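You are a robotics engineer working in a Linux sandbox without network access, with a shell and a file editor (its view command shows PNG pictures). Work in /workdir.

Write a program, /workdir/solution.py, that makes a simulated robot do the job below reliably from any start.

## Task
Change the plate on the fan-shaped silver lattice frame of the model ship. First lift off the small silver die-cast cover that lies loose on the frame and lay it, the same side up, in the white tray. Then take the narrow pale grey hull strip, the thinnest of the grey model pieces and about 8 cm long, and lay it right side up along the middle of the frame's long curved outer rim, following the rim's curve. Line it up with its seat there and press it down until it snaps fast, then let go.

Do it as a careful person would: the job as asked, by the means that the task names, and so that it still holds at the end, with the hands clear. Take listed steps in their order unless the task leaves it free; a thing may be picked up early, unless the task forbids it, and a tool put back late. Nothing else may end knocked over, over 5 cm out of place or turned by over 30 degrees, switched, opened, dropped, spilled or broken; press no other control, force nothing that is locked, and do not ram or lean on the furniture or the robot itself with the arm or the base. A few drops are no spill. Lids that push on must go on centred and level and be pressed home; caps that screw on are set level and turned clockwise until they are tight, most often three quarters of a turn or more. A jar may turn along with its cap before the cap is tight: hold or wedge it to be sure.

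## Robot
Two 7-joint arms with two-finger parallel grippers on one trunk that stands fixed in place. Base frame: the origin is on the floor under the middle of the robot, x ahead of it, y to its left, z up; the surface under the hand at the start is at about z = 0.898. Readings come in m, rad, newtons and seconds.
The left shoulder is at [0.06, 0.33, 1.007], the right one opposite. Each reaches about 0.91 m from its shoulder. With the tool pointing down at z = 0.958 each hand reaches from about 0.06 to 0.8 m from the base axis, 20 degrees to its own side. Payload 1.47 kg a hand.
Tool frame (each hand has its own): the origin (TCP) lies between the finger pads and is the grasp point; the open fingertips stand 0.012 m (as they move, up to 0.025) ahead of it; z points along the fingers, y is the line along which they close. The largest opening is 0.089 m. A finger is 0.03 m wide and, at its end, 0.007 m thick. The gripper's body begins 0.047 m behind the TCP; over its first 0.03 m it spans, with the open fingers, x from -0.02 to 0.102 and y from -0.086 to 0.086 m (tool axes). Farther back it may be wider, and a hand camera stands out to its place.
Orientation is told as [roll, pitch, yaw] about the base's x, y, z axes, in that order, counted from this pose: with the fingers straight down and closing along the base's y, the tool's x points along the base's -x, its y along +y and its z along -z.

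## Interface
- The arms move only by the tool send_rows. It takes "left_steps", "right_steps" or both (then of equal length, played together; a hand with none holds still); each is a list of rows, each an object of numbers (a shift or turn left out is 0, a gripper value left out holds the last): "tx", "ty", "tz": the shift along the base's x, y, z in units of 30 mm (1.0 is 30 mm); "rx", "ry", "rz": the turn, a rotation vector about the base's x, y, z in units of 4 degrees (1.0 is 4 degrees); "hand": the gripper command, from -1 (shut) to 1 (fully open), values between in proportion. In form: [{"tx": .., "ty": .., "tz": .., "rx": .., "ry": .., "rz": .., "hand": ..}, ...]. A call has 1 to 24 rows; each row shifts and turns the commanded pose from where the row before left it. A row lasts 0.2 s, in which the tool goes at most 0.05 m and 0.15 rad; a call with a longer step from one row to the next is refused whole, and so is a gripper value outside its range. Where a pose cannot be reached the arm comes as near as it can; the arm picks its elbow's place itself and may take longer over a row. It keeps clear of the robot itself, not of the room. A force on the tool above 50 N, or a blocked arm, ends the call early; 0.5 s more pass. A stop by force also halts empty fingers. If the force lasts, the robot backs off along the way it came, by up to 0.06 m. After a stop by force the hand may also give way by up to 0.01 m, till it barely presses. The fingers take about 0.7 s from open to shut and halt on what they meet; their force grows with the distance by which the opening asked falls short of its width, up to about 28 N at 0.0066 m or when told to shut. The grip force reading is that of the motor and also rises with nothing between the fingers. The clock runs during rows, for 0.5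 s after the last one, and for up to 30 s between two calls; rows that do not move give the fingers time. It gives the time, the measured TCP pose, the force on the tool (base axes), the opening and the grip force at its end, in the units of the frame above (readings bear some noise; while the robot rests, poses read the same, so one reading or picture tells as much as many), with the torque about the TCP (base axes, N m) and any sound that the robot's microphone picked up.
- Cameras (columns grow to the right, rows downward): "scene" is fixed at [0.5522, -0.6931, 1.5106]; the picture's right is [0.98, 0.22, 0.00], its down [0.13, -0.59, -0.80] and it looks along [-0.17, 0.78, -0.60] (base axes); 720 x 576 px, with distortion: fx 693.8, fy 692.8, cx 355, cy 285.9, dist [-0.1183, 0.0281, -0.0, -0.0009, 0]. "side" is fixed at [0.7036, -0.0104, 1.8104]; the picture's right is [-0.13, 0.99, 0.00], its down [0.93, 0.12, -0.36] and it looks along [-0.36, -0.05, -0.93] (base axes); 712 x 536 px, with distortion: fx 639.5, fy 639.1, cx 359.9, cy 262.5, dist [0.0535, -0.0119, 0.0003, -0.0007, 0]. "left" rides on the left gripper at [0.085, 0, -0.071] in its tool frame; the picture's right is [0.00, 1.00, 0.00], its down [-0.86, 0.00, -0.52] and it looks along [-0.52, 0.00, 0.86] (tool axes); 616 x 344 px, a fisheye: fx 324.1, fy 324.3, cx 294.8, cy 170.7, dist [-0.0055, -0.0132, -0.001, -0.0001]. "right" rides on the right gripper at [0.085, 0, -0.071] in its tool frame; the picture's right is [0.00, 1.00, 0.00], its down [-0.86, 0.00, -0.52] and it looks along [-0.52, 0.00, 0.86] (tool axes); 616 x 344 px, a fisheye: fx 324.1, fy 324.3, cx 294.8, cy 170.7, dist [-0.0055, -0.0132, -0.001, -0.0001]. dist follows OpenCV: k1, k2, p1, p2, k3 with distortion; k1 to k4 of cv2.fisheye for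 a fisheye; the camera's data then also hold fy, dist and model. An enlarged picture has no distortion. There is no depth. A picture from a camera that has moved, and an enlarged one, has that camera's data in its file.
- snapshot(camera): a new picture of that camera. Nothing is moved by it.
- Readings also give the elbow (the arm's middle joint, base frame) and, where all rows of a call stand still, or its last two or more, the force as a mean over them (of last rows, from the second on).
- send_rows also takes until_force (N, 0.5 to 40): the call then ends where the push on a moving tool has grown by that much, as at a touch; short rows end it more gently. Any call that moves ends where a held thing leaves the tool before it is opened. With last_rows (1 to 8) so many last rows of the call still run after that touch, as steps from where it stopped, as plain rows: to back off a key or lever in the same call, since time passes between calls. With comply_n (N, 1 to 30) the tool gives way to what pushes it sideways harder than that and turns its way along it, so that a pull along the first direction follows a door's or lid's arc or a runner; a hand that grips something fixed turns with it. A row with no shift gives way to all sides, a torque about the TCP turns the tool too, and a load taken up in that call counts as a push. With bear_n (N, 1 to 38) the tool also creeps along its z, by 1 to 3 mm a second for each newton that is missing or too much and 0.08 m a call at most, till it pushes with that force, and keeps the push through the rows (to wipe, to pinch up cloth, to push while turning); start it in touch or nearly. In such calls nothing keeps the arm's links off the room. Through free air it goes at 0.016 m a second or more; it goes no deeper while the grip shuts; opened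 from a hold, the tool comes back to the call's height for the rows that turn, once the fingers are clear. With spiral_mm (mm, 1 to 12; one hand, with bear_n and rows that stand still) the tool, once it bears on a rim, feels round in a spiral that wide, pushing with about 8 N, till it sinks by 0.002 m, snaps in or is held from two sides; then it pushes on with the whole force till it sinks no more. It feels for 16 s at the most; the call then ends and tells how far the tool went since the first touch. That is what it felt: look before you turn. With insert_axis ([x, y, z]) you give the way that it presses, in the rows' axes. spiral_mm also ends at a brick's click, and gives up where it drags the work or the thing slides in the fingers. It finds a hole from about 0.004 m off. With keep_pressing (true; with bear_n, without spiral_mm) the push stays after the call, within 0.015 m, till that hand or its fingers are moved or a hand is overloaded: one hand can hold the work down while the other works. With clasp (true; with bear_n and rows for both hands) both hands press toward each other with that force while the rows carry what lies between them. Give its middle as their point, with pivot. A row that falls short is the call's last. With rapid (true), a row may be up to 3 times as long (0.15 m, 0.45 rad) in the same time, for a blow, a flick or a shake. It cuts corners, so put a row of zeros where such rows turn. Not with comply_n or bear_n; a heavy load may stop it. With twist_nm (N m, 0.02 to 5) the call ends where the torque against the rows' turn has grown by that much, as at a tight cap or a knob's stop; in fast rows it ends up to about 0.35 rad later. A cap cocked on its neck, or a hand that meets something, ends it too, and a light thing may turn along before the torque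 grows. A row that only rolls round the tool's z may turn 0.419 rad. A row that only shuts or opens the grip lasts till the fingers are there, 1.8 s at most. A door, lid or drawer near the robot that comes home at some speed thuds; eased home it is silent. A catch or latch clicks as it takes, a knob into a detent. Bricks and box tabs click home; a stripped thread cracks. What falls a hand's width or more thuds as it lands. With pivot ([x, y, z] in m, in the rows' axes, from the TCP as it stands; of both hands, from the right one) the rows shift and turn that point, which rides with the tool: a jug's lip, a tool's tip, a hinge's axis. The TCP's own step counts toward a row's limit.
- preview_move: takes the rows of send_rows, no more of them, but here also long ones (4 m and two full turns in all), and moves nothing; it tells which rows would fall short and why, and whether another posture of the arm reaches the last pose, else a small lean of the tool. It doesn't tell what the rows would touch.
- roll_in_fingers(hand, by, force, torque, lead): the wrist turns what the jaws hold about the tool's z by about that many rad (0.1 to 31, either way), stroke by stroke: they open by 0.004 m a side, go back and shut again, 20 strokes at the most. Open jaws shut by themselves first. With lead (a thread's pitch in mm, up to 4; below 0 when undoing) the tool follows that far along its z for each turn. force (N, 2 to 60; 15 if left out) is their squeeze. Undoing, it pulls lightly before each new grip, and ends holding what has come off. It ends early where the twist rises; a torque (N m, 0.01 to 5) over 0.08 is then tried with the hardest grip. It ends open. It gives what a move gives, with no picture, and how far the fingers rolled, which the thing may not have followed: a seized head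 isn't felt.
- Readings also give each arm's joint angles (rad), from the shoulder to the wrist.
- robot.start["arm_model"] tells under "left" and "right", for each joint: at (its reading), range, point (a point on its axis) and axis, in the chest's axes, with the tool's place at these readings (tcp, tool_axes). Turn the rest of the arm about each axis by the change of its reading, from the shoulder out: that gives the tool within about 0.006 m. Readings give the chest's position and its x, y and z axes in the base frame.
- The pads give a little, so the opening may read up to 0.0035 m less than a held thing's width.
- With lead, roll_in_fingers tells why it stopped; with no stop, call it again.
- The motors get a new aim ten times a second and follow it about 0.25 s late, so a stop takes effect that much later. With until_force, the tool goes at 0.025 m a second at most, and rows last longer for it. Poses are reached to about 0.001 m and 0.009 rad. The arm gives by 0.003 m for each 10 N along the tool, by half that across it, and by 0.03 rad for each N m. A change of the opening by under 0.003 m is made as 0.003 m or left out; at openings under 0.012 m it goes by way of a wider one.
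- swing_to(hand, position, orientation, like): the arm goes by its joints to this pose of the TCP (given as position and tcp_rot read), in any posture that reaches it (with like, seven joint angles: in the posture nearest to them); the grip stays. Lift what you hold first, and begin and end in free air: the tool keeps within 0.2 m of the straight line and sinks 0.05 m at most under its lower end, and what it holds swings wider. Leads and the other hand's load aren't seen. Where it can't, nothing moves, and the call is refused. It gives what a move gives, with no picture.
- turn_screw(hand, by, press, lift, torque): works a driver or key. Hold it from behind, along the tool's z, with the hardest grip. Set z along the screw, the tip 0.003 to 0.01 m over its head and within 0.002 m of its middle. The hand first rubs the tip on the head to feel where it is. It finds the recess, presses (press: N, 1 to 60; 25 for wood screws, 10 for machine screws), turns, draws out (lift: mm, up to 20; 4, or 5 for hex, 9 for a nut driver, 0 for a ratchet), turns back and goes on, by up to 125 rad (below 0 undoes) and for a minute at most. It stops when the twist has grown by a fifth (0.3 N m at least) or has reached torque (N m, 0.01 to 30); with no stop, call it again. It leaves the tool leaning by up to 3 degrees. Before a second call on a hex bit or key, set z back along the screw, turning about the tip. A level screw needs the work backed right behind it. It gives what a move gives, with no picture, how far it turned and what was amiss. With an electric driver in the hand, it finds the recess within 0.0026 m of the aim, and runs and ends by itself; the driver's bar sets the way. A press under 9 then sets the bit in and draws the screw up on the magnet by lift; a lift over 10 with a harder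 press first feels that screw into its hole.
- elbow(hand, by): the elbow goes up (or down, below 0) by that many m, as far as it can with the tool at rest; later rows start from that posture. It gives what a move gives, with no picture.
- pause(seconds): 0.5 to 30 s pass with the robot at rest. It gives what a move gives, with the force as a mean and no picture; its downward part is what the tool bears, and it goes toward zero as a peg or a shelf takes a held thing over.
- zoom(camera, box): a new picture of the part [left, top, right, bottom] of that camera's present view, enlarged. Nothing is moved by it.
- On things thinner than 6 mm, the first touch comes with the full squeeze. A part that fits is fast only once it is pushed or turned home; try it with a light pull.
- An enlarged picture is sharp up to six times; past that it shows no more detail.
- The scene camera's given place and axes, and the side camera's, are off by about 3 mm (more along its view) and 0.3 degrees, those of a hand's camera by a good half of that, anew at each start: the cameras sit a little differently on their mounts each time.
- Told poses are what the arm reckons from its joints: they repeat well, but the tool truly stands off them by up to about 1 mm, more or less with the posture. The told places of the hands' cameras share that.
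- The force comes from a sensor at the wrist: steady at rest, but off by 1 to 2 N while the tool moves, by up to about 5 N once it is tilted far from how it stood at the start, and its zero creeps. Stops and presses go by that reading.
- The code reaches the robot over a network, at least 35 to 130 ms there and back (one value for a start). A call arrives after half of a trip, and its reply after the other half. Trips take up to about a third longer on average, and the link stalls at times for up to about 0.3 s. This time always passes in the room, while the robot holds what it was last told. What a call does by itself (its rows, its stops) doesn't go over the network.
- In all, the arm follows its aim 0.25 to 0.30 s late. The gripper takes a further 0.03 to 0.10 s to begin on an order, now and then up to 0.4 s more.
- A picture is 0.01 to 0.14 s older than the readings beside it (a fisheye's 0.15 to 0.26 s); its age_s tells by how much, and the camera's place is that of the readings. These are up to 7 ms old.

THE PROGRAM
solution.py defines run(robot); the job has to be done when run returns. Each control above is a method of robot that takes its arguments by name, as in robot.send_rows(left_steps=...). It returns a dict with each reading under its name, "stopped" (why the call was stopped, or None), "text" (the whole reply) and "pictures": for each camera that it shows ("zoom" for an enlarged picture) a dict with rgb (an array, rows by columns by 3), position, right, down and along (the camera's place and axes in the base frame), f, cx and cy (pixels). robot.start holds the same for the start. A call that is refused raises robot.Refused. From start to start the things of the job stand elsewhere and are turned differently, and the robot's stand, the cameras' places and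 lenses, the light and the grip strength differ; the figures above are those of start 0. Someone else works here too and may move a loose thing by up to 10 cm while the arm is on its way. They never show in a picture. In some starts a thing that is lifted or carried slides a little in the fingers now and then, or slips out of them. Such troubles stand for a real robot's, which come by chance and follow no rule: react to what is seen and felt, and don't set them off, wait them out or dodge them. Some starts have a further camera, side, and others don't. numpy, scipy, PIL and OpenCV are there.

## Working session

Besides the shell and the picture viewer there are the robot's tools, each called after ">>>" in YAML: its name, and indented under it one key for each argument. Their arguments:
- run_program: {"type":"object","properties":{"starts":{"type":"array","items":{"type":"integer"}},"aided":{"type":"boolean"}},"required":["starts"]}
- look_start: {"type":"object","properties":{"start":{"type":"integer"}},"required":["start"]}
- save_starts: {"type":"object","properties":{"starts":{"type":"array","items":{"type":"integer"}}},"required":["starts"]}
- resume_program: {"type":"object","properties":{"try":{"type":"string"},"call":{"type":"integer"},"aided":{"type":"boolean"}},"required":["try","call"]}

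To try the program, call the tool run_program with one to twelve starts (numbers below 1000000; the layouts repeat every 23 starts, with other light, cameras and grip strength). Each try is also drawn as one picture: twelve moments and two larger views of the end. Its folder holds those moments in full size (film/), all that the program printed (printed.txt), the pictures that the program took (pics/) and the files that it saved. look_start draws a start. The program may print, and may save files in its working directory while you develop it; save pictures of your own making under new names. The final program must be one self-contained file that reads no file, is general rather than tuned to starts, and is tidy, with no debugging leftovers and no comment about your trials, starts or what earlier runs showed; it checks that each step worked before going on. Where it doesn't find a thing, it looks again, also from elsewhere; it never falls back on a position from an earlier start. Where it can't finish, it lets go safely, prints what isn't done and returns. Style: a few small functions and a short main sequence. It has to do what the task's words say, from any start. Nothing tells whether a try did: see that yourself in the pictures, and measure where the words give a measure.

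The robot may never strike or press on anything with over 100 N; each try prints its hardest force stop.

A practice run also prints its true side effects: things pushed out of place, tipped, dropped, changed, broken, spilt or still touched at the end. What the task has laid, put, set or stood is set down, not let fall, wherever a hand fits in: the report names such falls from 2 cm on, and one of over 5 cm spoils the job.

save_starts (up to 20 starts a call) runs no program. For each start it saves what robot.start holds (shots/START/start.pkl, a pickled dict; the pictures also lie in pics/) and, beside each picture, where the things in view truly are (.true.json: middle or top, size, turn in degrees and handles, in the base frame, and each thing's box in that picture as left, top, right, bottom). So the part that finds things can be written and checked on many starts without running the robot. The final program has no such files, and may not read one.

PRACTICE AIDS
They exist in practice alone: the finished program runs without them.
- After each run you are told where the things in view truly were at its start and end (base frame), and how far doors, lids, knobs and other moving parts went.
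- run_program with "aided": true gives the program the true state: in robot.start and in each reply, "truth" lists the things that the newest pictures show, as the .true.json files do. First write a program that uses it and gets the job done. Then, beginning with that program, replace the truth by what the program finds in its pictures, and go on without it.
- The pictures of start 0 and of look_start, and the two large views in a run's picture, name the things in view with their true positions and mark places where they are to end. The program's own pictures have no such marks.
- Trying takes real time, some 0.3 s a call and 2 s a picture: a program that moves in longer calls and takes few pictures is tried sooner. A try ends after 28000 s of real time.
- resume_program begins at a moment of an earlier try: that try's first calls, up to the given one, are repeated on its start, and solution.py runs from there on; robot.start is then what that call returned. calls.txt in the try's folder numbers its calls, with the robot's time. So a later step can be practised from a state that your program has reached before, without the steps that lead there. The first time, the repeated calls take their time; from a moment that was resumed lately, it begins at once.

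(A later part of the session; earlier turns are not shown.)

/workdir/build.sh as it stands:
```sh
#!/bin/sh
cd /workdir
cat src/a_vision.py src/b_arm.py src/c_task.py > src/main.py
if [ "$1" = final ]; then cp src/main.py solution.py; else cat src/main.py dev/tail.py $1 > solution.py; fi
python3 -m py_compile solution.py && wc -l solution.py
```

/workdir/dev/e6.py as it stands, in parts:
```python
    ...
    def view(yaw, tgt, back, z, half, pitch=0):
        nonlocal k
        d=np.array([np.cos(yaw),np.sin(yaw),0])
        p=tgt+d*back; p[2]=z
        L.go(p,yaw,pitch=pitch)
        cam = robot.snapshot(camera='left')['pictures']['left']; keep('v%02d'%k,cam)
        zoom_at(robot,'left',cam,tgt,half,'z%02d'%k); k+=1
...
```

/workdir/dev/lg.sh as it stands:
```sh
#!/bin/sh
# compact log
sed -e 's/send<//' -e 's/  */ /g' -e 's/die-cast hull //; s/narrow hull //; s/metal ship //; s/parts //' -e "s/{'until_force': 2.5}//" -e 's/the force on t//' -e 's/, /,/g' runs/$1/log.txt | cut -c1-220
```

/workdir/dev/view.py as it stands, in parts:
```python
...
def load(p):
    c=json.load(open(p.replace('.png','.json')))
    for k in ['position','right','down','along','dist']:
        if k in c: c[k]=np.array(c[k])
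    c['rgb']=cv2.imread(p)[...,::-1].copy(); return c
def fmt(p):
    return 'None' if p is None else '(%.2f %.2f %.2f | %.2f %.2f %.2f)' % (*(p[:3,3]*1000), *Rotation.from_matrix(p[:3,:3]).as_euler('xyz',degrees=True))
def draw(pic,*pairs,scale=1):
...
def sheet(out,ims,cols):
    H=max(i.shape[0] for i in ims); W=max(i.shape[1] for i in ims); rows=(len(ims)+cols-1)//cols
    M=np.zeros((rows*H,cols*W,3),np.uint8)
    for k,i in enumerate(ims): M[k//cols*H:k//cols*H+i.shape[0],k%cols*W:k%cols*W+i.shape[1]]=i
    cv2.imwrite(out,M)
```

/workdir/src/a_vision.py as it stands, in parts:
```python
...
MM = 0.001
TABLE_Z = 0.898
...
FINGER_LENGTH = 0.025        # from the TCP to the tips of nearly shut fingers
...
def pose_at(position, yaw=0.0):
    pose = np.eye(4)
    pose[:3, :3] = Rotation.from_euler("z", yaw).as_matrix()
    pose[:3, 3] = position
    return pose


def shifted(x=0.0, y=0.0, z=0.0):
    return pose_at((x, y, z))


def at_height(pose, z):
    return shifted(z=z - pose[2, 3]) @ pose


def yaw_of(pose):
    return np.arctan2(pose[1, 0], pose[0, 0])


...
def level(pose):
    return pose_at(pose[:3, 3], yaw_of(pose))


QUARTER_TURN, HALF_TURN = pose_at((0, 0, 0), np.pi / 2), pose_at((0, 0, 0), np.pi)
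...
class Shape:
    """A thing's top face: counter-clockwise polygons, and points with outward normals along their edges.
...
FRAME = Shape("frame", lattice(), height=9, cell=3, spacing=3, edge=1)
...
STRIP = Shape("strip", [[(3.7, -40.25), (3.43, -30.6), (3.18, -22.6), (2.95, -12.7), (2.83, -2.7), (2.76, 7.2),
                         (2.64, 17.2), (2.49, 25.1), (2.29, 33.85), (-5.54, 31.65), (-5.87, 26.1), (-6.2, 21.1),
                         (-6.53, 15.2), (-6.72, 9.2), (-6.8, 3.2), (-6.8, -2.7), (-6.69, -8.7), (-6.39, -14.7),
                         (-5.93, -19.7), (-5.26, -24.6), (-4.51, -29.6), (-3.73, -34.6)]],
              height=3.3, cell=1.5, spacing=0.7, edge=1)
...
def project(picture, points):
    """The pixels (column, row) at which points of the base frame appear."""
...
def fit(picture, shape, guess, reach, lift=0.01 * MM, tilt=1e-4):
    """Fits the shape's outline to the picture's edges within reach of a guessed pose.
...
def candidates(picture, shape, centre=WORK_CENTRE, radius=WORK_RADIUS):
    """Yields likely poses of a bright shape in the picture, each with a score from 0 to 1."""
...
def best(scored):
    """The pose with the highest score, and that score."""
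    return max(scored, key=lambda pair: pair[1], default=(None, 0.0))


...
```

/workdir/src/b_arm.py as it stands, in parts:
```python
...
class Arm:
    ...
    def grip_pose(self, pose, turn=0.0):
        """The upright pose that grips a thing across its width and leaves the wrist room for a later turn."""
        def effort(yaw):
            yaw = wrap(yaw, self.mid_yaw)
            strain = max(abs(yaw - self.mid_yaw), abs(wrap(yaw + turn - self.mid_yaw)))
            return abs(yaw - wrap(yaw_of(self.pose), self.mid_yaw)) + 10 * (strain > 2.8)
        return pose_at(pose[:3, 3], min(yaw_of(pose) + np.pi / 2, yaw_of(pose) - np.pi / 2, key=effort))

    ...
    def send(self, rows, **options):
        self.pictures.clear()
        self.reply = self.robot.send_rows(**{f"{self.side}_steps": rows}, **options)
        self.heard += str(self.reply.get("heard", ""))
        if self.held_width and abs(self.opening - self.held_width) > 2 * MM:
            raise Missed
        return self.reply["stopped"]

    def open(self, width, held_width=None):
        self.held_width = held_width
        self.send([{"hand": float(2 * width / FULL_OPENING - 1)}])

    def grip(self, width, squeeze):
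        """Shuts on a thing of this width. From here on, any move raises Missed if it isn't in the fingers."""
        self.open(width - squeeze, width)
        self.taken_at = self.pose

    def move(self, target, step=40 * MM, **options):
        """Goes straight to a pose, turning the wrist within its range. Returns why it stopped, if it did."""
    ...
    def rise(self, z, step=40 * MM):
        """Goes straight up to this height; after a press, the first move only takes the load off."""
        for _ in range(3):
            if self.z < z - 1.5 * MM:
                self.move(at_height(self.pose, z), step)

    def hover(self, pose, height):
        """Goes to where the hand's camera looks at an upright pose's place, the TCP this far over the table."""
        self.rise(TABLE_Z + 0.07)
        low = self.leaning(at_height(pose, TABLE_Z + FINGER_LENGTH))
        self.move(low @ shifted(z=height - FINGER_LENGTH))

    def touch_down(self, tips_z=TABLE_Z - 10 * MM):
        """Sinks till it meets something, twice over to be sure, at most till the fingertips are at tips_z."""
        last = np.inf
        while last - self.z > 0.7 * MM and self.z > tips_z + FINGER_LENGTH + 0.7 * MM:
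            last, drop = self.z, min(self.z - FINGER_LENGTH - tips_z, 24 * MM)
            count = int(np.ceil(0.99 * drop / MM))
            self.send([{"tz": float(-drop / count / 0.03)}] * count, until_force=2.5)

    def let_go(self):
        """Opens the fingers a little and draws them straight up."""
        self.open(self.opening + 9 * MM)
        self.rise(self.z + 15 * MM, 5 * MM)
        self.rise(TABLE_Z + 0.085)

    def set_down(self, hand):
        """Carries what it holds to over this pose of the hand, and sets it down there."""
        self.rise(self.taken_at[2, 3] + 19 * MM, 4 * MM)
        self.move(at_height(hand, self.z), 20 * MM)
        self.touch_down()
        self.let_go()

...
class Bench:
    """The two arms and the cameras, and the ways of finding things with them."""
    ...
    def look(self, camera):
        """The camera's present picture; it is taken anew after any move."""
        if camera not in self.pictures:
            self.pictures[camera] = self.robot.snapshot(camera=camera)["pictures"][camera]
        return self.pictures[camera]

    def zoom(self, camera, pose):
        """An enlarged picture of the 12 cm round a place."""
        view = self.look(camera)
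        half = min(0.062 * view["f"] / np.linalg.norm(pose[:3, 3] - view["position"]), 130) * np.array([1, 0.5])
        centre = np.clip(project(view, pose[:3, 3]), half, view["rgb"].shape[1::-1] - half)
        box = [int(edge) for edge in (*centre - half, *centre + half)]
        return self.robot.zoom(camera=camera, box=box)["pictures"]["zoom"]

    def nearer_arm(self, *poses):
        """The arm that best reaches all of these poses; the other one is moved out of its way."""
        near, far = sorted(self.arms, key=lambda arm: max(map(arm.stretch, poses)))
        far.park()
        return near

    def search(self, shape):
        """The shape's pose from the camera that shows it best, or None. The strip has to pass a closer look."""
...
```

```bash
cd /workdir && sh dev/lg.sh 040_start34 | grep -E -B1 "findZ.* (0.6[5-9]|0.[7-9][0-9]) " | cut -c1-110 | head -40; python3 - <<'EOF'
exec(open('dev/view.py').read())
ims=[]
for n in ['040_start34/pics/085','040_start34/pics/081','040_start34/pics/069','040_start34/pics/107']:
    p=load(f'runs/{n}_zoom.png')
    im=p['rgb'][...,::-1]; h,w=im.shape[:2]
    ims.append(im[h//2-230:h//2+230,w//2-260:w//2+260])
sheet('/tmp/a.png',ims,2)
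EOF
```

```text
 43 zoom {'camera': 'side','box': [358,186,421,217]}
 findZ strip (403.5 152.0 901.0 | 0.02 -0.01 -0.23) 0.94 0.00
--
 52 zoom {'camera': 'right','box': [162,127,422,257]}
 findZ strip (402.5 151.9 899.6 | 0.11 0.00 0.12) 0.95 0.00
--
 81 zoom {'camera': 'side','box': [358,230,422,262]}
 findZ strip (432.3 63.6 901.2 | -0.00 0.00 -178.35) 0.72 0.00
--
 85 zoom {'camera': 'right','box': [162,125,422,255]}
 findZ strip (431.2 65.4 899.9 | -0.02 -0.00 -177.96) 0.76 0.00
--
126 zoom {'camera': 'left','box': [109,102,229,162]}
 findZ strip (442.1 -75.3 905.8 | -0.03 0.04 69.14) 0.70 0.39
--
141 zoom {'camera': 'right','box': [196,80,402,183]}
 findZ strip (443.3 -69.9 907.6 | -0.02 0.01 71.70) 0.68 0.42
--
155 zoom {'camera': 'right','box': [190,84,393,185]}
 findZ strip (443.3 -69.9 907.2 | -0.01 0.01 71.69) 0.67 0.42
--
169 zoom {'camera': 'right','box': [188,83,392,185]}
 findZ strip (443.4 -69.9 907.1 | -0.01 0.01 71.65) 0.67 0.46
--
183 zoom {'camera': 'right','box': [188,80,393,183]}
 findZ strip (443.2 -70.0 907.4 | -0.01 0.01 71.61) 0.67 0.44
--
197 zoom {'camera': 'right','box': [189,82,394,184]}
 findZ strip (443.1 -69.9 907.6 | -0.02 0.01 71.68) 0.68 0.43
--
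234 zoom {'camera': 'left','box': [112,101,231,161]}
 findZ strip (442.3 -75.5 905.9 | -0.03 0.05 69.12) 0.71 0.40
--
266 zoom {'camera': 'right','box': [505,146,580,183]}
 findZ strip (441.8 -69.7 902.5 | -0.02 -0.03 82.70) 0.72 0.41
--
303 zoom {'camera': 'left','box': [108,102,228,162]}
 findZ strip (442.0 -75.4 905.7 | -0.02 0.05 69.10) 0.70 0.40
--
318 zoom {'camera': 'right','box': [197,82,401,184]}Traceback (most recent call last):
  File "<stdin>", line 4, in <module>
  File "<string>", line 4, in load
FileNotFoundError: [Errno 2] No such file or directory: 'runs/040_start34/pics/081_zoom.json'
```

View /tmp/a.png

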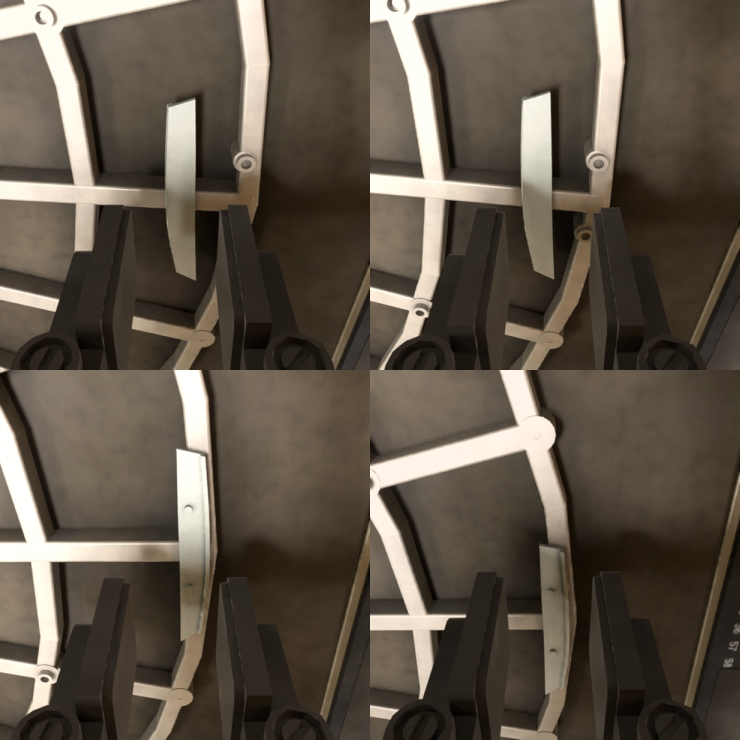

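```bash
cd /workdir && ls runs/040_start34/pics | grep zoom.png | paste -sd' '; ls runs/040_start24/pics | grep zoom.png | paste -sd' '; python3 - <<'EOF'
exec(open('dev/view.py').read())
ims=[]
fs=sorted(glob.glob('runs/040_start34/pics/*zoom.png'))
fs=[f for f in fs if int(f.split('/')[-1][:3])>68][:12]
for f in fs:
    im=cv2.imread(f); h,w=im.shape[:2]
    im=cv2.resize(im[h//2-240:h//2+240,w//2-240:w//2+240],(260,260),interpolation=cv2.INTER_AREA); cv2.putText(im,f.split('/')[-1][:3],(5,20),0,.6,(0,255,0),2); ims.append(im)
sheet('/tmp/a.png',ims,4)
EOF
```

```text
052_zoom.png 063_zoom.png 084_zoom.png 085_zoom.png 086_zoom.png 087_zoom.png 089_zoom.png 090_zoom.png 097_zoom.png 102_zoom.png 121_zoom.png 122_zoom.png 123_zoom.png 124_zoom.png 125_zoom.png 126_zoom.png 135_zoom.png 136_zoom.png 137_zoom.png 138_zoom.png 139_zoom.png 140_zoom.png 147_zoom.png 153_zoom.png 164_zoom.png 168_zoom.png 179_zoom.png 183_zoom.png 194_zoom.png 198_zoom.png 209_zoom.png 213_zoom.png 224_zoom.png 228_zoom.png 239_zoom.png 240_zoom.png 241_zoom.png 242_zoom.png 243_zoom.png 244_zoom.png 251_zoom.png 252_zoom.png 253_zoom.png 254_zoom.png 255_zoom.png 256_zoom.png 262_zoom.png 268_zoom.png 278_zoom.png 279_zoom.png 280_zoom.png 281_zoom.png 282_zoom.png 283_zoom.png 290_zoom.png 291_zoom.png 292_zoom.png 293_zoom.png 294_zoom.png 295_zoom.png 299_zoom.png 310_zoom.png 311_zoom.png 312_zoom.png 313_zoom.png 314_zoom.png 315_zoom.png 322_zoom.png 323_zoom.png 324_zoom.png 325_zoom.png 326_zoom.png 327_zoom.png 333_zoom.png 338_zoom.png 349_zoom.png 353_zoom.png
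144_zoom.png 149_zoom.png 168_zoom.png 169_zoom.png 170_zoom.png 171_zoom.png 172_zoom.png 173_zoom.png 181_zoom.png 182_zoom.png 183_zoom.png 184_zoom.png 185_zoom.png 186_zoom.png 192_zoom.png 193_zoom.png 194_zoom.png 195_zoom.png 196_zoom.png 197_zoom.png 205_zoom.png 206_zoom.png 207_zoom.png 208_zoom.png 209_zoom.png 210_zoom.png 218_zoom.png 219_zoom.png 220_zoom.png 221_zoom.png 222_zoom.png 223_zoom.png 230_zoom.png 231_zoom.png 232_zoom.png 233_zoom.png 234_zoom.png 235_zoom.png
```

View /tmp/a.png

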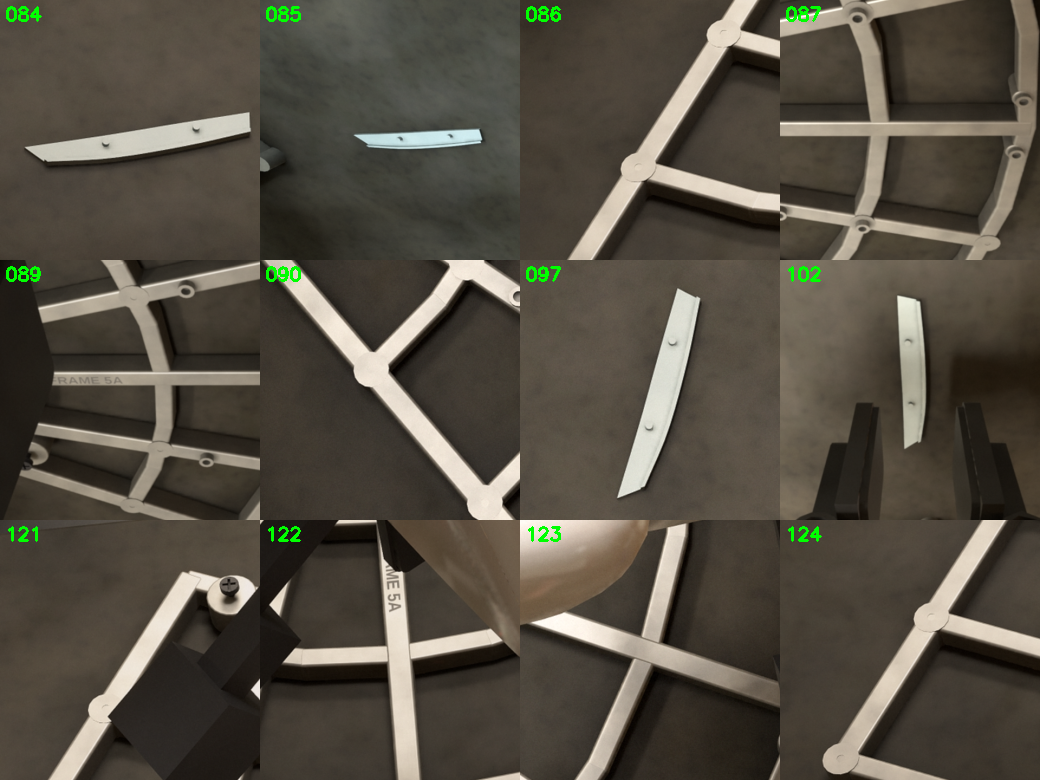

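```bash
cd /workdir && cat > dev/t_colour.py <<'EOF'
exec(open('dev/view.py').read())
import re
seen=set()
for d in sorted(glob.glob('runs/0[234]*_start*')):
    st=int(d.split('start')[-1])
    if st in seen or not os.path.exists(d+'/log.txt'): continue
    L=open(d+'/log.txt').read()
    m=re.search(r'TRUE narrow hull strip \(\[([^\]]*)\]',L); f=re.search(r'TRUE metal ship frame \(\[([^\]]*)\]',L)
    if not m or not f or not os.path.exists(d+'/pics/000_scene.png'): continue
    s=np.array(eval(m[1])); fr=np.array(eval(f[1]))
    if s[2]>0.9: continue
    seen.add(st); out=[]
    for cam in ('scene','side','left','right'):
        fn=f'{d}/pics/000_{cam}.png'
        if not os.path.exists(fn): continue
        p=load(fn)
        sp,ss=best(candidates(p,STRIP,s[:2],0.075)); fp,fs=fit(p,FRAME,pose_at((fr[0]+0.088,fr[1],0.907)),0.02,lift=0.003)
        if ss<0.7 or fs<0.4: continue
        def col(P):
            px=project(p,P); ok=(px>=0).all(1)&(px<np.array(p['rgb'].shape[1::-1])-1).all(1); px=px[ok]
            return np.array([map_coordinates(p['rgb'][...,c].astype(float),[px[:,1],px[:,0]],order=1) for c in range(3)]).T
        S=col(np.array([(sp@shifted(-0.002,y))[:3,3] for y in np.linspace(-.025,.025,20)]))
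        F=col((FRAME.points-FRAME.normals*0.0034)@fp[:3,:3].T+fp[:3,3]); F=F[F.mean(1)>100]
        T=col(np.array([(sp@shifted(-0.02,y))[:3,3] for y in np.linspace(-.025,.025,20)]))
        r=lambda C:np.log((C[:,1]+C[:,2])/2/C[:,0])*100
        out.append('%s S%3.0f %+.0f F%3.0f %+.0f..%+.0f T%3.0f %+.0f'%(cam[:2],np.median(S),np.median(r(S)),np.median(F),*np.percentile(r(F),[50,95]),np.median(T),np.median(r(T))))
    print(st,' | '.join(out))
EOF
python3 dev/t_colour.py
```

```text
1 sc S196 +5 F202 -1..-0 T 82 -10 | si S157 +5 F246 +1..+2 T 66 -8 | le S152 +3 F149 -4..-2 T 58 -13 | ri S201 +0 F213 -8..-6 T 74 -18
4 sc S210 +2 F213 -4..-2 T 73 -15 | si S167 +0 F188 -4..-2 T 62 -13 | le S179 +4 F149 -5..-2 T 63 -14 | ri S181 +3 F160 -6..-1 T 63 -16
0 sc S190 +1 F165 -6..-5 T 66 -17 | si S172 -2 F229 -5..-1 T 65 -16 | le S181 -1 F152 -11..-8 T 66 -19 | ri S178 +4 F162 -5..-2 T 62 -15
10 sc S129 -5 F210 -6..-4 T 54 -20 | si S118 -9 F239 -4..-2 T 53 -22 | le S148 -8 F185 -10..-8 T 61 -24 | ri S135 -9 F200 -11..-4 T 56 -26
2 sc S172 +9 F173 +3..+4 T 69 -2 | si S123 +13 F199 +8..+9 T 43 -0 | le S150 +10 F148 +2..+4 T 55 -5 | ri S153 +4 F167 -4..-2 T 56 -14
3 sc S159 -0 F186 -5..-1 T 56 -15 | si S129 -1 F193 -4..-2 T 42 -18 | le S151 -1 F154 -8..-6 T 52 -22 | ri S141 -2 F147 -11..-8 T 43 -25
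5 sc S179 +2 F214 -3..-2 T 68 -14 | si S151 +6 F208 +2..+3 T 57 -7 | le S203 +7 F188 -1..+1 T 76 -9 | ri S171 +9 F170 +0..+3 T 60 -9
23 sc S198 +3 F205 -3..+0 T 75 -9 | si S134 +5 F146 -1..+0 T 44 -12 | le S200 +5 F155 -5..-3 T 73 -11 | ri S178 +3 F156 -8..-5 T 60 -17
24 sc S133 +4 F132 -2..-0 T 54 -9 | le S178 -2 F155 -10..-8 T 67 -20 | ri S167 -5 F162 -14..-12 T 62 -25
25 sc S179 -3 F172 -8..-7 T 70 -18 | si S163 -4 F247 -4..+0 T 63 -18 | le S178 -2 F175 -9..-7 T 69 -19 | ri S189 -1 F205 -7..+0 T 69 -19
26 sc S159 -1 F243 +0..+3 T 58 -14 | si S120 -7 F207 -6..-3 T 38 -27 | le S139 -10 F145 -14..-11 T 43 -33 | ri S149 -10 F164 -15..-13 T 48 -33
27 sc S187 -4 F217 -8..-5 T 68 -23 | si S151 -9 F177 -14..-9 T 56 -25 | le S202 -1 F182 -9..-7 T 76 -18 | ri S177 -4 F185 -12..-6 T 66 -24
28 sc S183 -7 F229 -10..-0 T 75 -21 | si S149 -5 F246 -4..-0 T 57 -23 | le S145 -7 F136 -15..-12 T 51 -26 | ri S156 -3 F164 -12..-9 T 57 -24
29 sc S165 -5 F157 -11..-9 T 71 -20 | si S135 +3 F161 -1..+1 T 56 -9 | le S175 +2 F157 -6..-4 T 69 -15 | ri S145 -6 F149 -14..-11 T 58 -25
30 sc S212 -0 F179 -8..-7 T 78 -17 | si S175 -0 F224 -6..+0 T 63 -16 | le S219 +4 F177 -4..-2 T 81 -11 | ri S188 +4 F187 -4..+2 T 65 -16
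31 sc S197 -3 F237 -3..-1 T 73 -17 | si S169 +0 F171 -6..-4 T 60 -16 | le S227 +1 F186 -7..-5 T 84 -14 | ri S215 -4 F194 -11..-5 T 73 -24
32 sc S158 -6 F169 -10..-6 T 66 -19 | si S134 -9 F206 -10..-3 T 53 -25 | le S170 -5 F168 -12..-10 T 65 -21 | ri S152 -2 F158 -11..-7 T 58 -21
33 sc S143 -8 F164 -12..-11 T 58 -24 | si S139 -7 F253 -2..-0 T 57 -21 | le S158 -3 F169 -10..-8 T 63 -19 | ri S150 -4 F171 -11..-8 T 58 -22
34 sc S159 -6 F225 -6..-4 T 64 -21 | si S146 -5 F214 -8..-3 T 54 -21 | le S178 +11 F157 +3..+5 T 67 -4 | ri S181 -4 F188 -12..-7 T 68 -23
45 sc S141 +1 F215 -2..-1 T 47 -17 | si S147 +5 F160 -0..+2 T 48 -11 | le S123 +5 F129 -3..-1 T 41 -16 | ri S123 +3 F136 -5..-2 T 38 -20
```

```bash
cd /workdir && cat > dev/t_under.py <<'EOF'
exec(open('dev/view.py').read())
UNDER=Shape("under",[STRIP.polygons[0][::-1]*(-1000,1000)],height=2.5,cell=1.5,spacing=0.7,edge=1)
ims=[]
for n in ['040_start34/pics/084','040_start34/pics/085','040_start34/pics/097','040_start34/pics/102','040_start34/pics/147','040_start34/pics/153','040_start34/pics/164','040_start34/pics/168','040_start34/pics/052','040_start34/pics/063']:
    p=load(f'runs/{n}_zoom.png')
    t=(0.903-p['position'][2])/p['along'][2]; c=(p['position']+t*p['along'])[:2]
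    a=best(candidates(p,STRIP,c,0.075)); b=best(candidates(p,UNDER,c,0.075))
    print(n[-3:],fmt(a[0]),'%.2f'%a[1],fmt(b[0]),'%.2f'%b[1])
    im=draw(p,(UNDER,b[0])); h,w=im.shape[:2]; ims.append(im[h//2-220:h//2+220,w//2-220:w//2+220])
sheet('/tmp/a.png',[ims[i] for i in (0,2,3,4,5,7)],3)
EOF
python3 dev/t_under.py
```

```text
084 None 0.00 None 0.00
085 None 0.00 None 0.00
097 (432.32 63.61 901.20 | -0.00 0.00 -178.35) 0.62 (432.02 68.02 899.46 | -0.06 -0.01 3.54) 0.81
102 (431.15 65.43 899.86 | -0.02 -0.00 -177.96) 0.74 (430.99 68.39 899.25 | 0.11 -0.01 3.94) 0.86
147 None 0.00 None 0.00
153 (444.50 -69.95 907.68 | 0.00 0.01 71.88) 0.64 (446.45 -70.53 909.62 | 0.08 0.00 -106.26) 0.68
164 (443.32 -69.92 907.64 | -0.02 0.01 71.70) 0.69 (445.79 -70.67 909.42 | 0.04 -0.00 -106.44) 0.77
168 (443.84 -70.04 907.45 | -0.01 0.01 71.59) 0.61 (446.11 -70.70 909.30 | 0.09 0.00 -106.49) 0.65
052 None 0.00 None 0.00
063 (402.48 151.85 899.62 | 0.11 0.00 0.12) 0.95 (402.56 148.84 900.09 | -0.01 0.00 -178.00) 0.73
```

View /tmp/a.png

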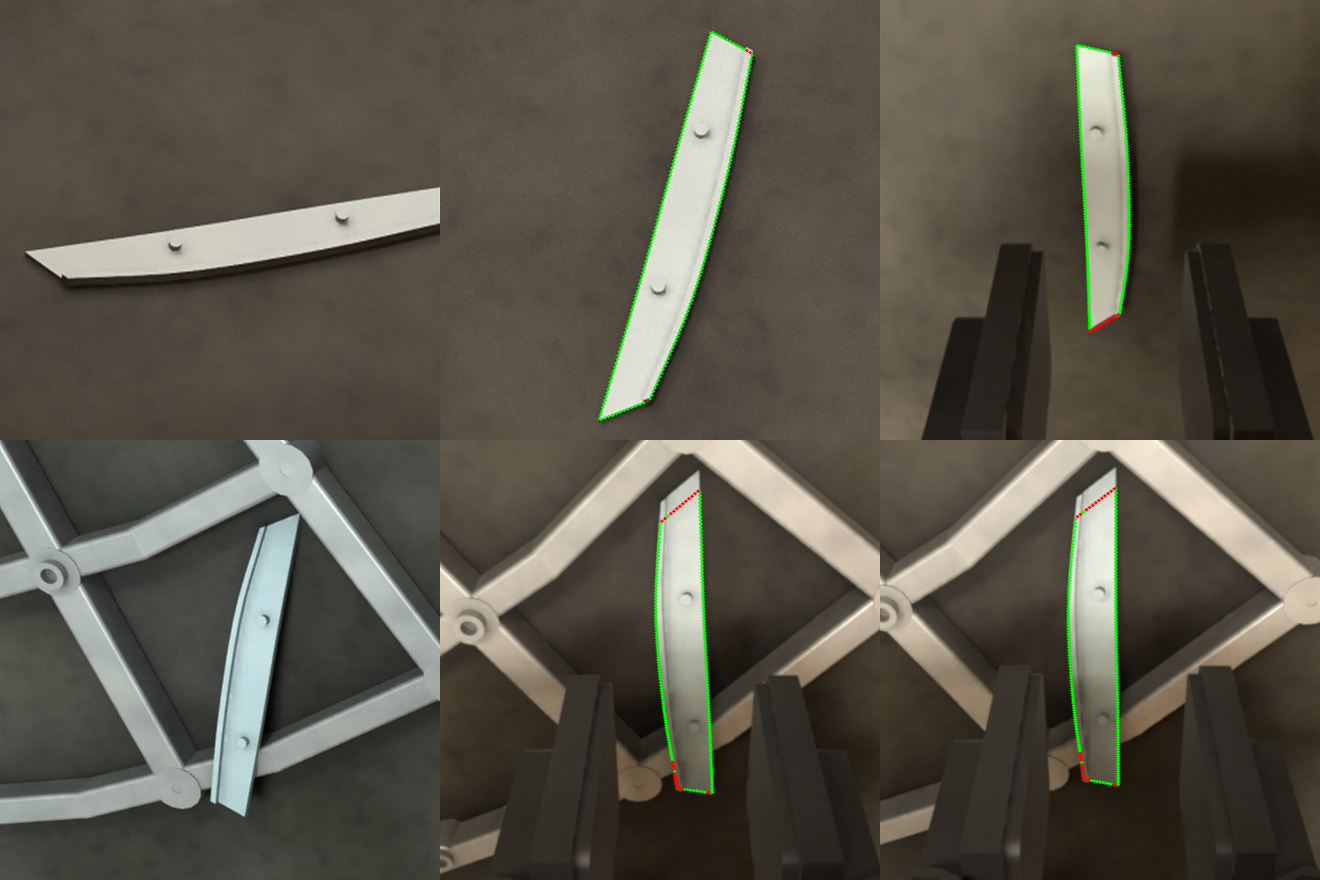

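```bash
cd /workdir && cat > dev/x_turn.py <<'EOF'

UNDER=Shape("under",[STRIP.polygons[0][::-1]*(-1000,1000)],height=2.5,cell=1.5,spacing=0.7,edge=1)
import pickle
def _bench(robot):
    st=pickle.load(open('/workdir/shots/0/start.pkl','rb'))
    s=dict(robot.start); s['arm_model']=st['arm_model']; s['pictures']={k:None for k in ('scene','left','right')}
    robot.start=s
    b=Bench(robot); b.pictures.clear(); return b
def pitched(angle):
    pose = np.eye(4); pose[:3, :3] = Rotation.from_euler("y", angle).as_matrix(); return pose
CORNER = shifted(x=15 * MM, z=-FINGER_LENGTH)
def turn_over(arm, strip, alpha=66, theta=112):
    middle = strip @ shifted(x=2 * MM, y=-3 * MM)
    hand = max((middle @ QUARTER_TURN, middle @ QUARTER_TURN @ HALF_TURN), key=lambda p: p[:2, 0] @ (arm.shoulder - p[:3, 3])[:2])
    def tilted(height, angle):
        return at_height(level(hand), TABLE_Z + height) @ shifted(x=25 * MM) @ pitched(np.radians(angle)) @ np.linalg.inv(CORNER)
    arm.open(18 * MM)
    arm.move(tilted(40 * MM, alpha))
    arm.move(tilted(8 * MM, alpha), 10 * MM)
    arm.touch_down()
    arm.send([{"tz": -0.6 * MM / 0.03}])
    arm.grip(8.5 * MM, 3 * MM)
    pivot = (arm.pose @ CORNER)[:3, 3] - 62 * MM * hand[:3, 0] - arm.pose[:3, 3]
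    rx, ry, _ = map(float, -hand[:3, 1] * theta / 4 / 14)
    arm.send([{"rx": rx, "ry": ry, "tz": 0.3 * MM / 0.03}] * 14, pivot=[float(v) for v in pivot])
    arm.robot.snapshot(camera='scene')
    arm.open(30 * MM)
    arm.send([{}]*2)
    arm.rise(TABLE_Z + 0.12)
    arm.move(level(arm.pose))
def _run(robot):
    bench=_bench(robot); arm=bench.arms[1]
    strip=pose_at((0.431,0.068,0.9),0.06)
    arm.open(24*MM); arm.hover(arm.grip_pose(strip),0.058)
    seen,score=best(candidates(bench.zoom(arm.side, strip), UNDER, strip[:2, 3], 0.075))
    turn_over(arm,seen)
    bench.look('scene')
EOF
./build.sh dev/x_turn.py
```

```text
747 solution.py
```

>>> resume_program:
  try: "040_start34"
  call: 64
  aided: true

```text
start 34: the program ran to its end; ended at 126 s after 20 calls; force stops 0; side effects: none; picture: runs/041_start34/film.png
truly, at the start (base frame, m): die-cast hull cover middle [0.421, -0.169, 0.912], turned -90.0 degrees; parts tray top [0.67, -0.05, 0.903], turned -90.0 degrees; metal ship frame middle [0.39, -0.168, 0.903], turned -90.0 degrees; starboard frame screw middle [0.309, -0.212, 0.913], turned to -0.0 degrees (shut 0.0, open 3240.0); narrow hull strip middle [0.399, 0.148, 0.899], turned -90.0 degrees; strip of black tape middle [0.599, -0.211, 0.9], turned -90.0 degrees; tweezers middle [0.646, 0.08, 0.905], turned -21.0 degrees; tweezers leg middle [0.641, 0.088, 0.905], turned to -0.0 degrees (shut 0.0, open 5.0); phone middle [0.645, 0.243, 0.906], turned -96.0 degrees; cable clip middle [0.607, 0.355, 0.906], turned -62.0 degrees; remote number 9 key middle [0.701, 0.16, 0.917], slid to -0.0 (shut 0.0, open 0.001); nipper handle middle [0.661, -0.227, 0.904], turned to -0.0 degrees (shut 0.0, open 16.0); remote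 number 8 key middle [0.704, 0.17, 0.917], slid to -0.0 (shut 0.0, open 0.001); remote number 7 key middle [0.707, 0.181, 0.917], slid to -0.0 (shut 0.0, open 0.001); remote number 6 key middle [0.711, 0.157, 0.917], slid to -0.0 (shut 0.0, open 0.001); computer mouse middle [0.661, -0.337, 0.918], turned -78.0 degrees
truly, at the end (base frame, m): die-cast hull cover middle [0.668, -0.046, 0.909], turned -91.0 degrees; parts tray top [0.67, -0.05, 0.903], turned -90.0 degrees; metal ship frame middle [0.39, -0.168, 0.903], turned -90.0 degrees; narrow hull strip middle [0.468, 0.081, 0.899], turned 5.0 degrees; tweezers middle [0.646, 0.08, 0.905], turned -21.0 degrees; tweezers leg middle [0.641, 0.088, 0.905], turned to -0.0 degrees (shut 0.0, open 5.0); phone middle [0.645, 0.243, 0.906], turned -96.0 degrees; remote number 9 key middle [0.701, 0.16, 0.917], slid to -0.0 (shut 0.0, open 0.001); remote number 8 key middle [0.704, 0.17, 0.917], slid to -0.0 (shut 0.0, open 0.001); remote number 7 key middle [0.707, 0.181, 0.917], slid to -0.0 (shut 0.0, open 0.001); remote number 6 key middle [0.711, 0.157, 0.917], slid to -0.0 (shut 0.0, open 0.001); measuring cup middle [0.714, 0.11, 0.916], turned -90.0 degrees; remote number 5 key middle [0.714, 0.167, 0.917], slid to -0.0 (shut 0.0, open 0.001); cable clip middle [0.607, 0.355, 0.906], turned -62.0 degrees; remote number 4 key middle [0.717, 0.177, 0.917], slid to -0.0 (shut 0.0, open 0.001); wooden stick middle [0.723, 0.127, 0.911], turned 141.0 degrees
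truly, parts that move: starboard frame screw turns from 0 (shut) to 3240 (open) degrees: -0 at the start, -0 to -0 on the way, 0 at the end; tweezers leg turns from 0 (shut) to 5 (open) degrees: -0 at the start, -0 to -0 on the way, -0 at the end; remote number 9 key slides from 0 (shut) to 1 (open) mm: -0 at the start, -0 to -0 on the way, -0 at the end; nipper handle turns from 0 (shut) to 16 (open) degrees: -0 at the start, -0 to -0 on the way, -0 at the end; remote number 8 key slides from 0 (shut) to 1 (open) mm: -0 at the start, -0 to -0 on the way, -0 at the end; remote number 7 key slides from 0 (shut) to 1 (open) mm: -0 at the start, -0 to -0 on the way, -0 at the end; remote number 6 key slides from 0 (shut) to 1 (open) mm: -0 at the start, -0 to -0 on the way, -0 at the end; work light key slides from 0 (shut) to 1 (open) mm: -0 at the start, -0 to -0 on the way, -0 at the end
slips 0
```

```bash
cd /workdir && r=$(ls runs | tail -1); sh dev/lg.sh $r | grep -v -E "cover|tray" | cut -c1-190; tail -5 runs/$r/printed.txt
```

```text
 TRUE frame ([0.39,-0.168,0.903],-90.0,0)
 TRUE strip ([0.431,0.064,0.899],-86.0,178)
 1 102.4 R open n=1 p=[426.1,-28.0,1018.3] rot=[0.0,0.1,-90.0] F=[-0.2,-0.5,-0.3] op=23.6 g=0 
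 2 104.3 R move n=3 p=[431.3,67.8,956.9] rot=[-0.3,-0.1,-86.9] F=[-0.5,-0.1,-0.4] op=23.6 g=0 
 3 snapshot {'camera': 'right'}
 4 zoom {'camera': 'right','box': [163,121,423,251]}
 findZ under (431.0 69.2 901.0 | 0.06 -0.01 3.82) 0.90 0.00
 5 106.4 R open n=1 p=[430.5,68.1,955.8] rot=[-0.3,-0.1,-86.4] F=[-0.6,-0.2,-0.3] op=17.6 g=0 
 6 108.8 R move n=9 p=[435.9,25.0,962.7] rot=[0.3,66.3,-86.2] F=[-0.5,-0.6,-0.3] op=17.6 g=0 
 7 110.2 R move n=4 p=[436.3,24.7,928.7] rot=[-0.2,65.7,-86.6] F=[-0.1,-0.4,0.1] op=17.6 g=0 
 8 113.0 R touch_down n=16  p=[436.5,24.6,921.6] rot=[-0.2,65.7,-86.6] F=[-0.1,-0.3,0.8] op=17.6 g=0 STOP  
 9 114.2 R touch_down n=9  p=[436.6,24.5,921.6] rot=[-0.2,65.7,-86.6] F=[-0.2,-0.3,0.9] op=17.6 g=0 STOP  
 10 115.0 R turn_over n=1 p=[436.6,24.5,921.6] rot=[-0.2,65.7,-86.6] F=[-0.1,-0.5,0.6] op=17.6 g=0 
 11 115.9 R open n=1 p=[436.6,24.8,921.5] rot=[-0.1,65.8,-86.5] F=[-0.7,-0.5,2.9] op=7.6 g=22 
 TRUE strip ([0.432,0.065,0.899],-79.0,179)
 12 119.5 R turn_over n=14 {'pivot': [-0.0051885823264182784,0.07847253850326742,-0.023868008502238247]} p=[429.0,132.2,977.7] rot=[0.2,-28.2,-86.6] F=[-0.5,-0.2,-0.2] op=7.6 g=22 
 TRUE strip ([0.429,0.108,0.939],13.0,89)
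 13 snapshot {'camera': 'scene'}
 14 120.6 R open n=1 p=[429.1,132.1,977.6] rot=[0.2,-28.2,-86.6] F=[-0.4,0.0,0.1] op=29.6 g=0 
 TRUE strip ([0.438,0.109,0.933],6.0,90)
 15 121.6 R turn_over n=2 p=[429.1,132.1,977.6] rot=[0.2,-28.2,-86.6] F=[-0.6,0.0,0.1] op=29.6 g=0 
 TRUE strip ([0.437,0.109,0.933],6.0,90)
 16 122.4 R move n=2 p=[429.1,131.2,980.9] rot=[0.2,-28.2,-86.6] F=[-0.7,-0.5,-0.4] op=29.6 g=0 
 TRUE strip ([0.472,0.106,0.908],1.0,103)
 17 123.2 R move n=1 p=[427.8,130.4,984.6] rot=[0.2,-28.2,-86.6] F=[-0.3,-0.4,-0.2] op=29.6 g=0 
 TRUE strip ([0.468,0.081,0.899],5.0,0)
 18 124.0 R move n=1 p=[427.3,129.1,988.5] rot=[0.2,-28.2,-86.6] F=[-0.3,-0.2,-0.2] op=29.6 g=0 
 19 125.6 R move n=4 p=[426.6,129.9,988.2] rot=[0.0,0.1,-86.1] F=[-0.3,-0.1,-0.2] op=29.6 g=0 
 20 snapshot {'camera': 'scene'}
slips 0
```

```bash
cd /workdir && python3 - <<'EOF'
import pickle,numpy as np
st=pickle.load(open('shots/0/start.pkl','rb'))
for side in ('left','right'):
    m=st['arm_model'][side]
    print(side)
    for k,v in m.items(): print('  ',k,np.round(v,3).tolist())
EOF
sed -n 1,25p runs/041_start34/calls.txt | cut -c1-200; ls runs/041_start34/pics runs/041_start34/film
```

```text
left
   at [0.918, -0.347, -0.261, 1.984, -0.088, 1.494, -2.462]
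   range [[-3.054, 3.054], [-2.025, 2.059], [-3.054, 3.054], [-0.052, 3.159], [-3.054, 3.054], [-1.658, 3.107], [-3.054, 3.054]]
   point [[0.06, 0.33, 0.0], [0.06, 0.33, 0.0], [-0.001, 0.409, 0.276], [0.039, 0.38, 0.293], [0.314, 0.167, 0.344], [0.314, 0.167, 0.344], [0.373, 0.119, 0.246]]
   axis [[0.0, 0.0, -1.0], [0.794, 0.608, 0.0], [0.207, -0.27, -0.94], [0.62, 0.78, -0.088], [-0.776, 0.626, 0.077], [0.627, 0.779, 0.0], [0.0, -0.0, 1.0]]
1 6.2 s send_rows
2 7.0 s send_rows
3 10.0 s send_rows
4 10.1 s snapshot
5 11.5 s send_rows
6 12.5 s send_rows
7 12.5 s snapshot
8 13.6 s send_rows
9 14.8 s send_rows
10 19.6 s send_rows
11 20.9 s send_rows
12 21.7 s send_rows
13 22.9 s send_rows
14 24.2 s send_rows
15 27.2 s send_rows
16 30.4 s send_rows
17 30.4 s snapshot
18 33.5 s send_rows
19 38.9 s send_rows
20 41.3 s send_rows
21 42.6 s send_rows
22 43.6 s send_rows
23 45.0 s send_rows
24 45.9 s send_rows
25 46.0 s snapshot
runs/041_start34/film:
00_0s.png
01_11s.png
02_27s.png
03_39s.png
04_54s.png
05_66s.png
06_78s.png
07_88s.png
08_101s.png
09_113s.png
10_120s.png
11_126s.png

runs/041_start34/pics:
084_right.json
084_right.png
085_zoom.json
085_zoom.png
097_scene.json
097_scene.png
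104_scene.json
104_scene.pngTraceback (most recent call last):
  File "<stdin>", line 6, in <module>
    return _wrapfunc(a, 'round', decimals=decimals, out=out)
    return _wrapit(obj, method, *args, **kwds)
    result = getattr(arr, method)(*args, **kwds)
numpy._core._exceptions._UFuncOutputCastingError: Cannot cast ufunc 'multiply' output from dtype('float64') to dtype('bool') with casting rule 'same_kind'
```

View /workdir/runs/041_start34/pics/097_scene.png

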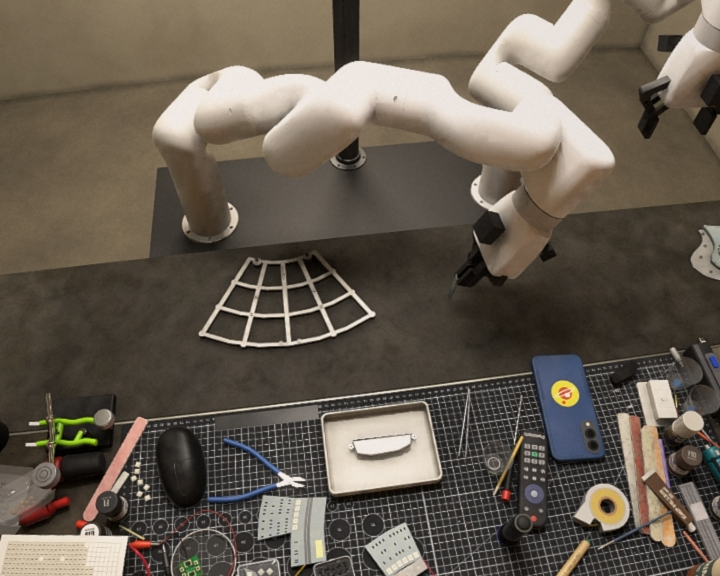

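```bash
cd /workdir && python3 - <<'EOF'
import pickle,numpy as np
st=pickle.load(open('shots/0/start.pkl','rb'))
for side in ('left','right'):
    m=st['arm_model'][side]
    for k,v in m.items():
        if side=='right' or k not in ('at','range','point','axis'): print(side,k,v)
EOF
```

```text
left slides [False, False, False, False, False, False, False]
left tcp [0.3731, 0.1192, 0.0967]
left tool_axes [[-1.0, -0.0014, 0.0002], [-0.0014, 1.0, 0.0001], [-0.0002, 0.0001, -1.0]]
right at [1.18386, -0.41399, -0.45763, 1.77029, -0.18117, 1.74481, -2.41257]
right range [[-3.05433, 3.05433], [-2.02458, 2.05949], [-3.05433, 3.05433], [-0.05236, 3.15905], [-3.05433, 3.05433], [-1.65806, 3.10669], [-3.05433, 3.05433]]
right point [[0.06, -0.33, 0.0], [0.06, -0.33, 0.0], [0.0155, -0.4392, 0.2682], [0.0533, -0.408, 0.2872], [0.3045, -0.2025, 0.4213], [0.3045, -0.2025, 0.4213], [0.3611, -0.152, 0.3242]]
right axis [[0.0, 0.0, 1.0], [-0.9261, 0.3773, 0.0], [-0.1518, -0.3725, 0.9155], [-0.6781, 0.7131, 0.1778], [0.7349, 0.6559, 0.1723], [-0.6659, 0.7461, 0.0003], [-0.0008, -0.0004, -1.0]]
right slides [False, False, False, False, False, False, False]
right tcp [0.361, -0.152, 0.1744]
right tool_axes [[-1.0, 0.0004, 0.0008], [0.0004, 1.0, -0.0004], [-0.0008, -0.0004, -1.0]]
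```

```bash
cd /workdir && sh dev/lg.sh 040_start32 | grep -n -E "^ ?(3[0-9]|4[0-2]) " | cut -c1-120 | tail -12; python3 - <<'EOF'
s=open('/workdir/dev/x_turn.py').read()
s=s[:s.index('def turn_over')]+'''def turn_over(arm, strip, toward, alpha=66, theta=112, side=1):
    middle = strip @ shifted(x=2 * MM * side, y=-3 * MM)
    hand = level(max((middle @ QUARTER_TURN, middle @ QUARTER_TURN @ HALF_TURN), key=lambda p: p[:2, 0] @ toward))
    def tilted(height, angle):
        return at_height(hand, TABLE_Z + height) @ shifted(x=22 * MM) @ pitched(np.radians(angle)) @ np.linalg.inv(CORNER)
    arm.open(18 * MM)
    arm.move(tilted(40 * MM, alpha))
    arm.move(tilted(8 * MM, alpha), 10 * MM)
    arm.touch_down()
    arm.grip(8.5 * MM, 3 * MM)
    pivot = (arm.pose @ CORNER)[:3, 3] - 59 * MM * hand[:3, 0] - arm.pose[:3, 3]
    rx, ry, _ = map(float, -hand[:3, 1] * theta / 4 / 14)
    arm.send([{"rx": rx, "ry": ry, "tz": 0.3 * MM / 0.03}] * 14, pivot=[float(v) for v in pivot])
    arm.open(50 * MM)
    arm.send([{}]*2)
    arm.move(at_height(level(arm.pose), TABLE_Z + 0.14))
def truth(bench):
    bench.look('scene')
    return _SEEN['narrow hull strip']
def _run(robot):
    bench=_bench(robot)
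    for k in range(6):
        c,yaw,tilt=truth(bench)
        strip=pose_at(c,np.radians(yaw+90)); arm=bench.nearer_arm(pose_at((0.4,0.2,0.9)))
        arm.open(24*MM); arm.hover(arm.grip_pose(strip),0.058)
        z=bench.zoom(arm.side, strip)
        a,b=(best(candidates(z, sh, strip[:2, 3], 0.075)) for sh in (STRIP,UNDER))
        seen,side=(b[0],1) if tilt>90 else (a[0],-1)
        try:
            if c[1]<0.1 or abs(np.cos(yaw_of(seen)))<0.8:
                arm.move(at_height(arm.grip_pose(seen@shifted(x=2*MM*side)), TABLE_Z + FINGER_LENGTH + 10 * MM), 10 * MM); arm.touch_down(); arm.grip(9.3*MM,3.3*MM)
                arm.set_down(pose_at((0.4,0.17,0.9),np.pi/2)); 
                c,yaw,tilt=truth(bench); strip=pose_at(c,np.radians(yaw+90))
                arm.open(24*MM); arm.hover(arm.grip_pose(strip),0.058)
                seen=best(candidates(bench.zoom(arm.side, strip), UNDER if side>0 else STRIP, strip[:2, 3], 0.075))[0]
            print('   ## before',_SEEN['narrow hull strip'])
            turn_over(arm,seen,np.array([0,1.]),side=side)
            print('   ## after',_SEEN['narrow hull strip'])
        except Missed:
            print('   ## missed'); arm.let_go(); arm.move(at_height(level(arm.pose), TABLE_Z + 0.14))
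'''
open('/workdir/dev/x_turn.py','w').write(s)
EOF
./build.sh dev/x_turn.py
```

```text
58: 31 snapshot {'camera': 'right'}
61: 32 snapshot {'camera': 'scene'}
64: 33 snapshot {'camera': 'left'}
66: 34 snapshot {'camera': 'side'}
68: 35 zoom {'camera': 'side','box': [401,215,467,248]}
73: 36 59.2 R open n=1 p=[668.1,-47.5,1021.6] rot=[0.1,0.1,-89.9] F=[0.0,0.2,0.2] op=24.5 g=0 
74: 37 61.8 R move n=9 p=[401.9,150.6,955.1] rot=[0.2,0.0,-90.0] F=[0.3,0.0,-0.2] op=24.5 g=0 
75: 38 snapshot {'camera': 'right'}
76: 39 zoom {'camera': 'right','box': [162,126,422,256]}
79: 40 63.2 R move n=2 p=[397.9,153.7,943.6] rot=[0.1,0.0,-89.8] F=[0.1,-0.1,-0.1] op=24.5 g=0 
80: 41 68.5 R touch_down n=24  p=[398.9,153.8,922.4] rot=[0.1,0.0,-89.9] F=[-0.3,0.0,0.6] op=24.5 g=0 STOP  
81: 42 69.9 R touch_down n=10  p=[399.0,153.7,922.4] rot=[0.1,0.0,-89.9] F=[-0.3,0.0,0.6] op=24.5 g=0 STOP  
761 solution.py
```

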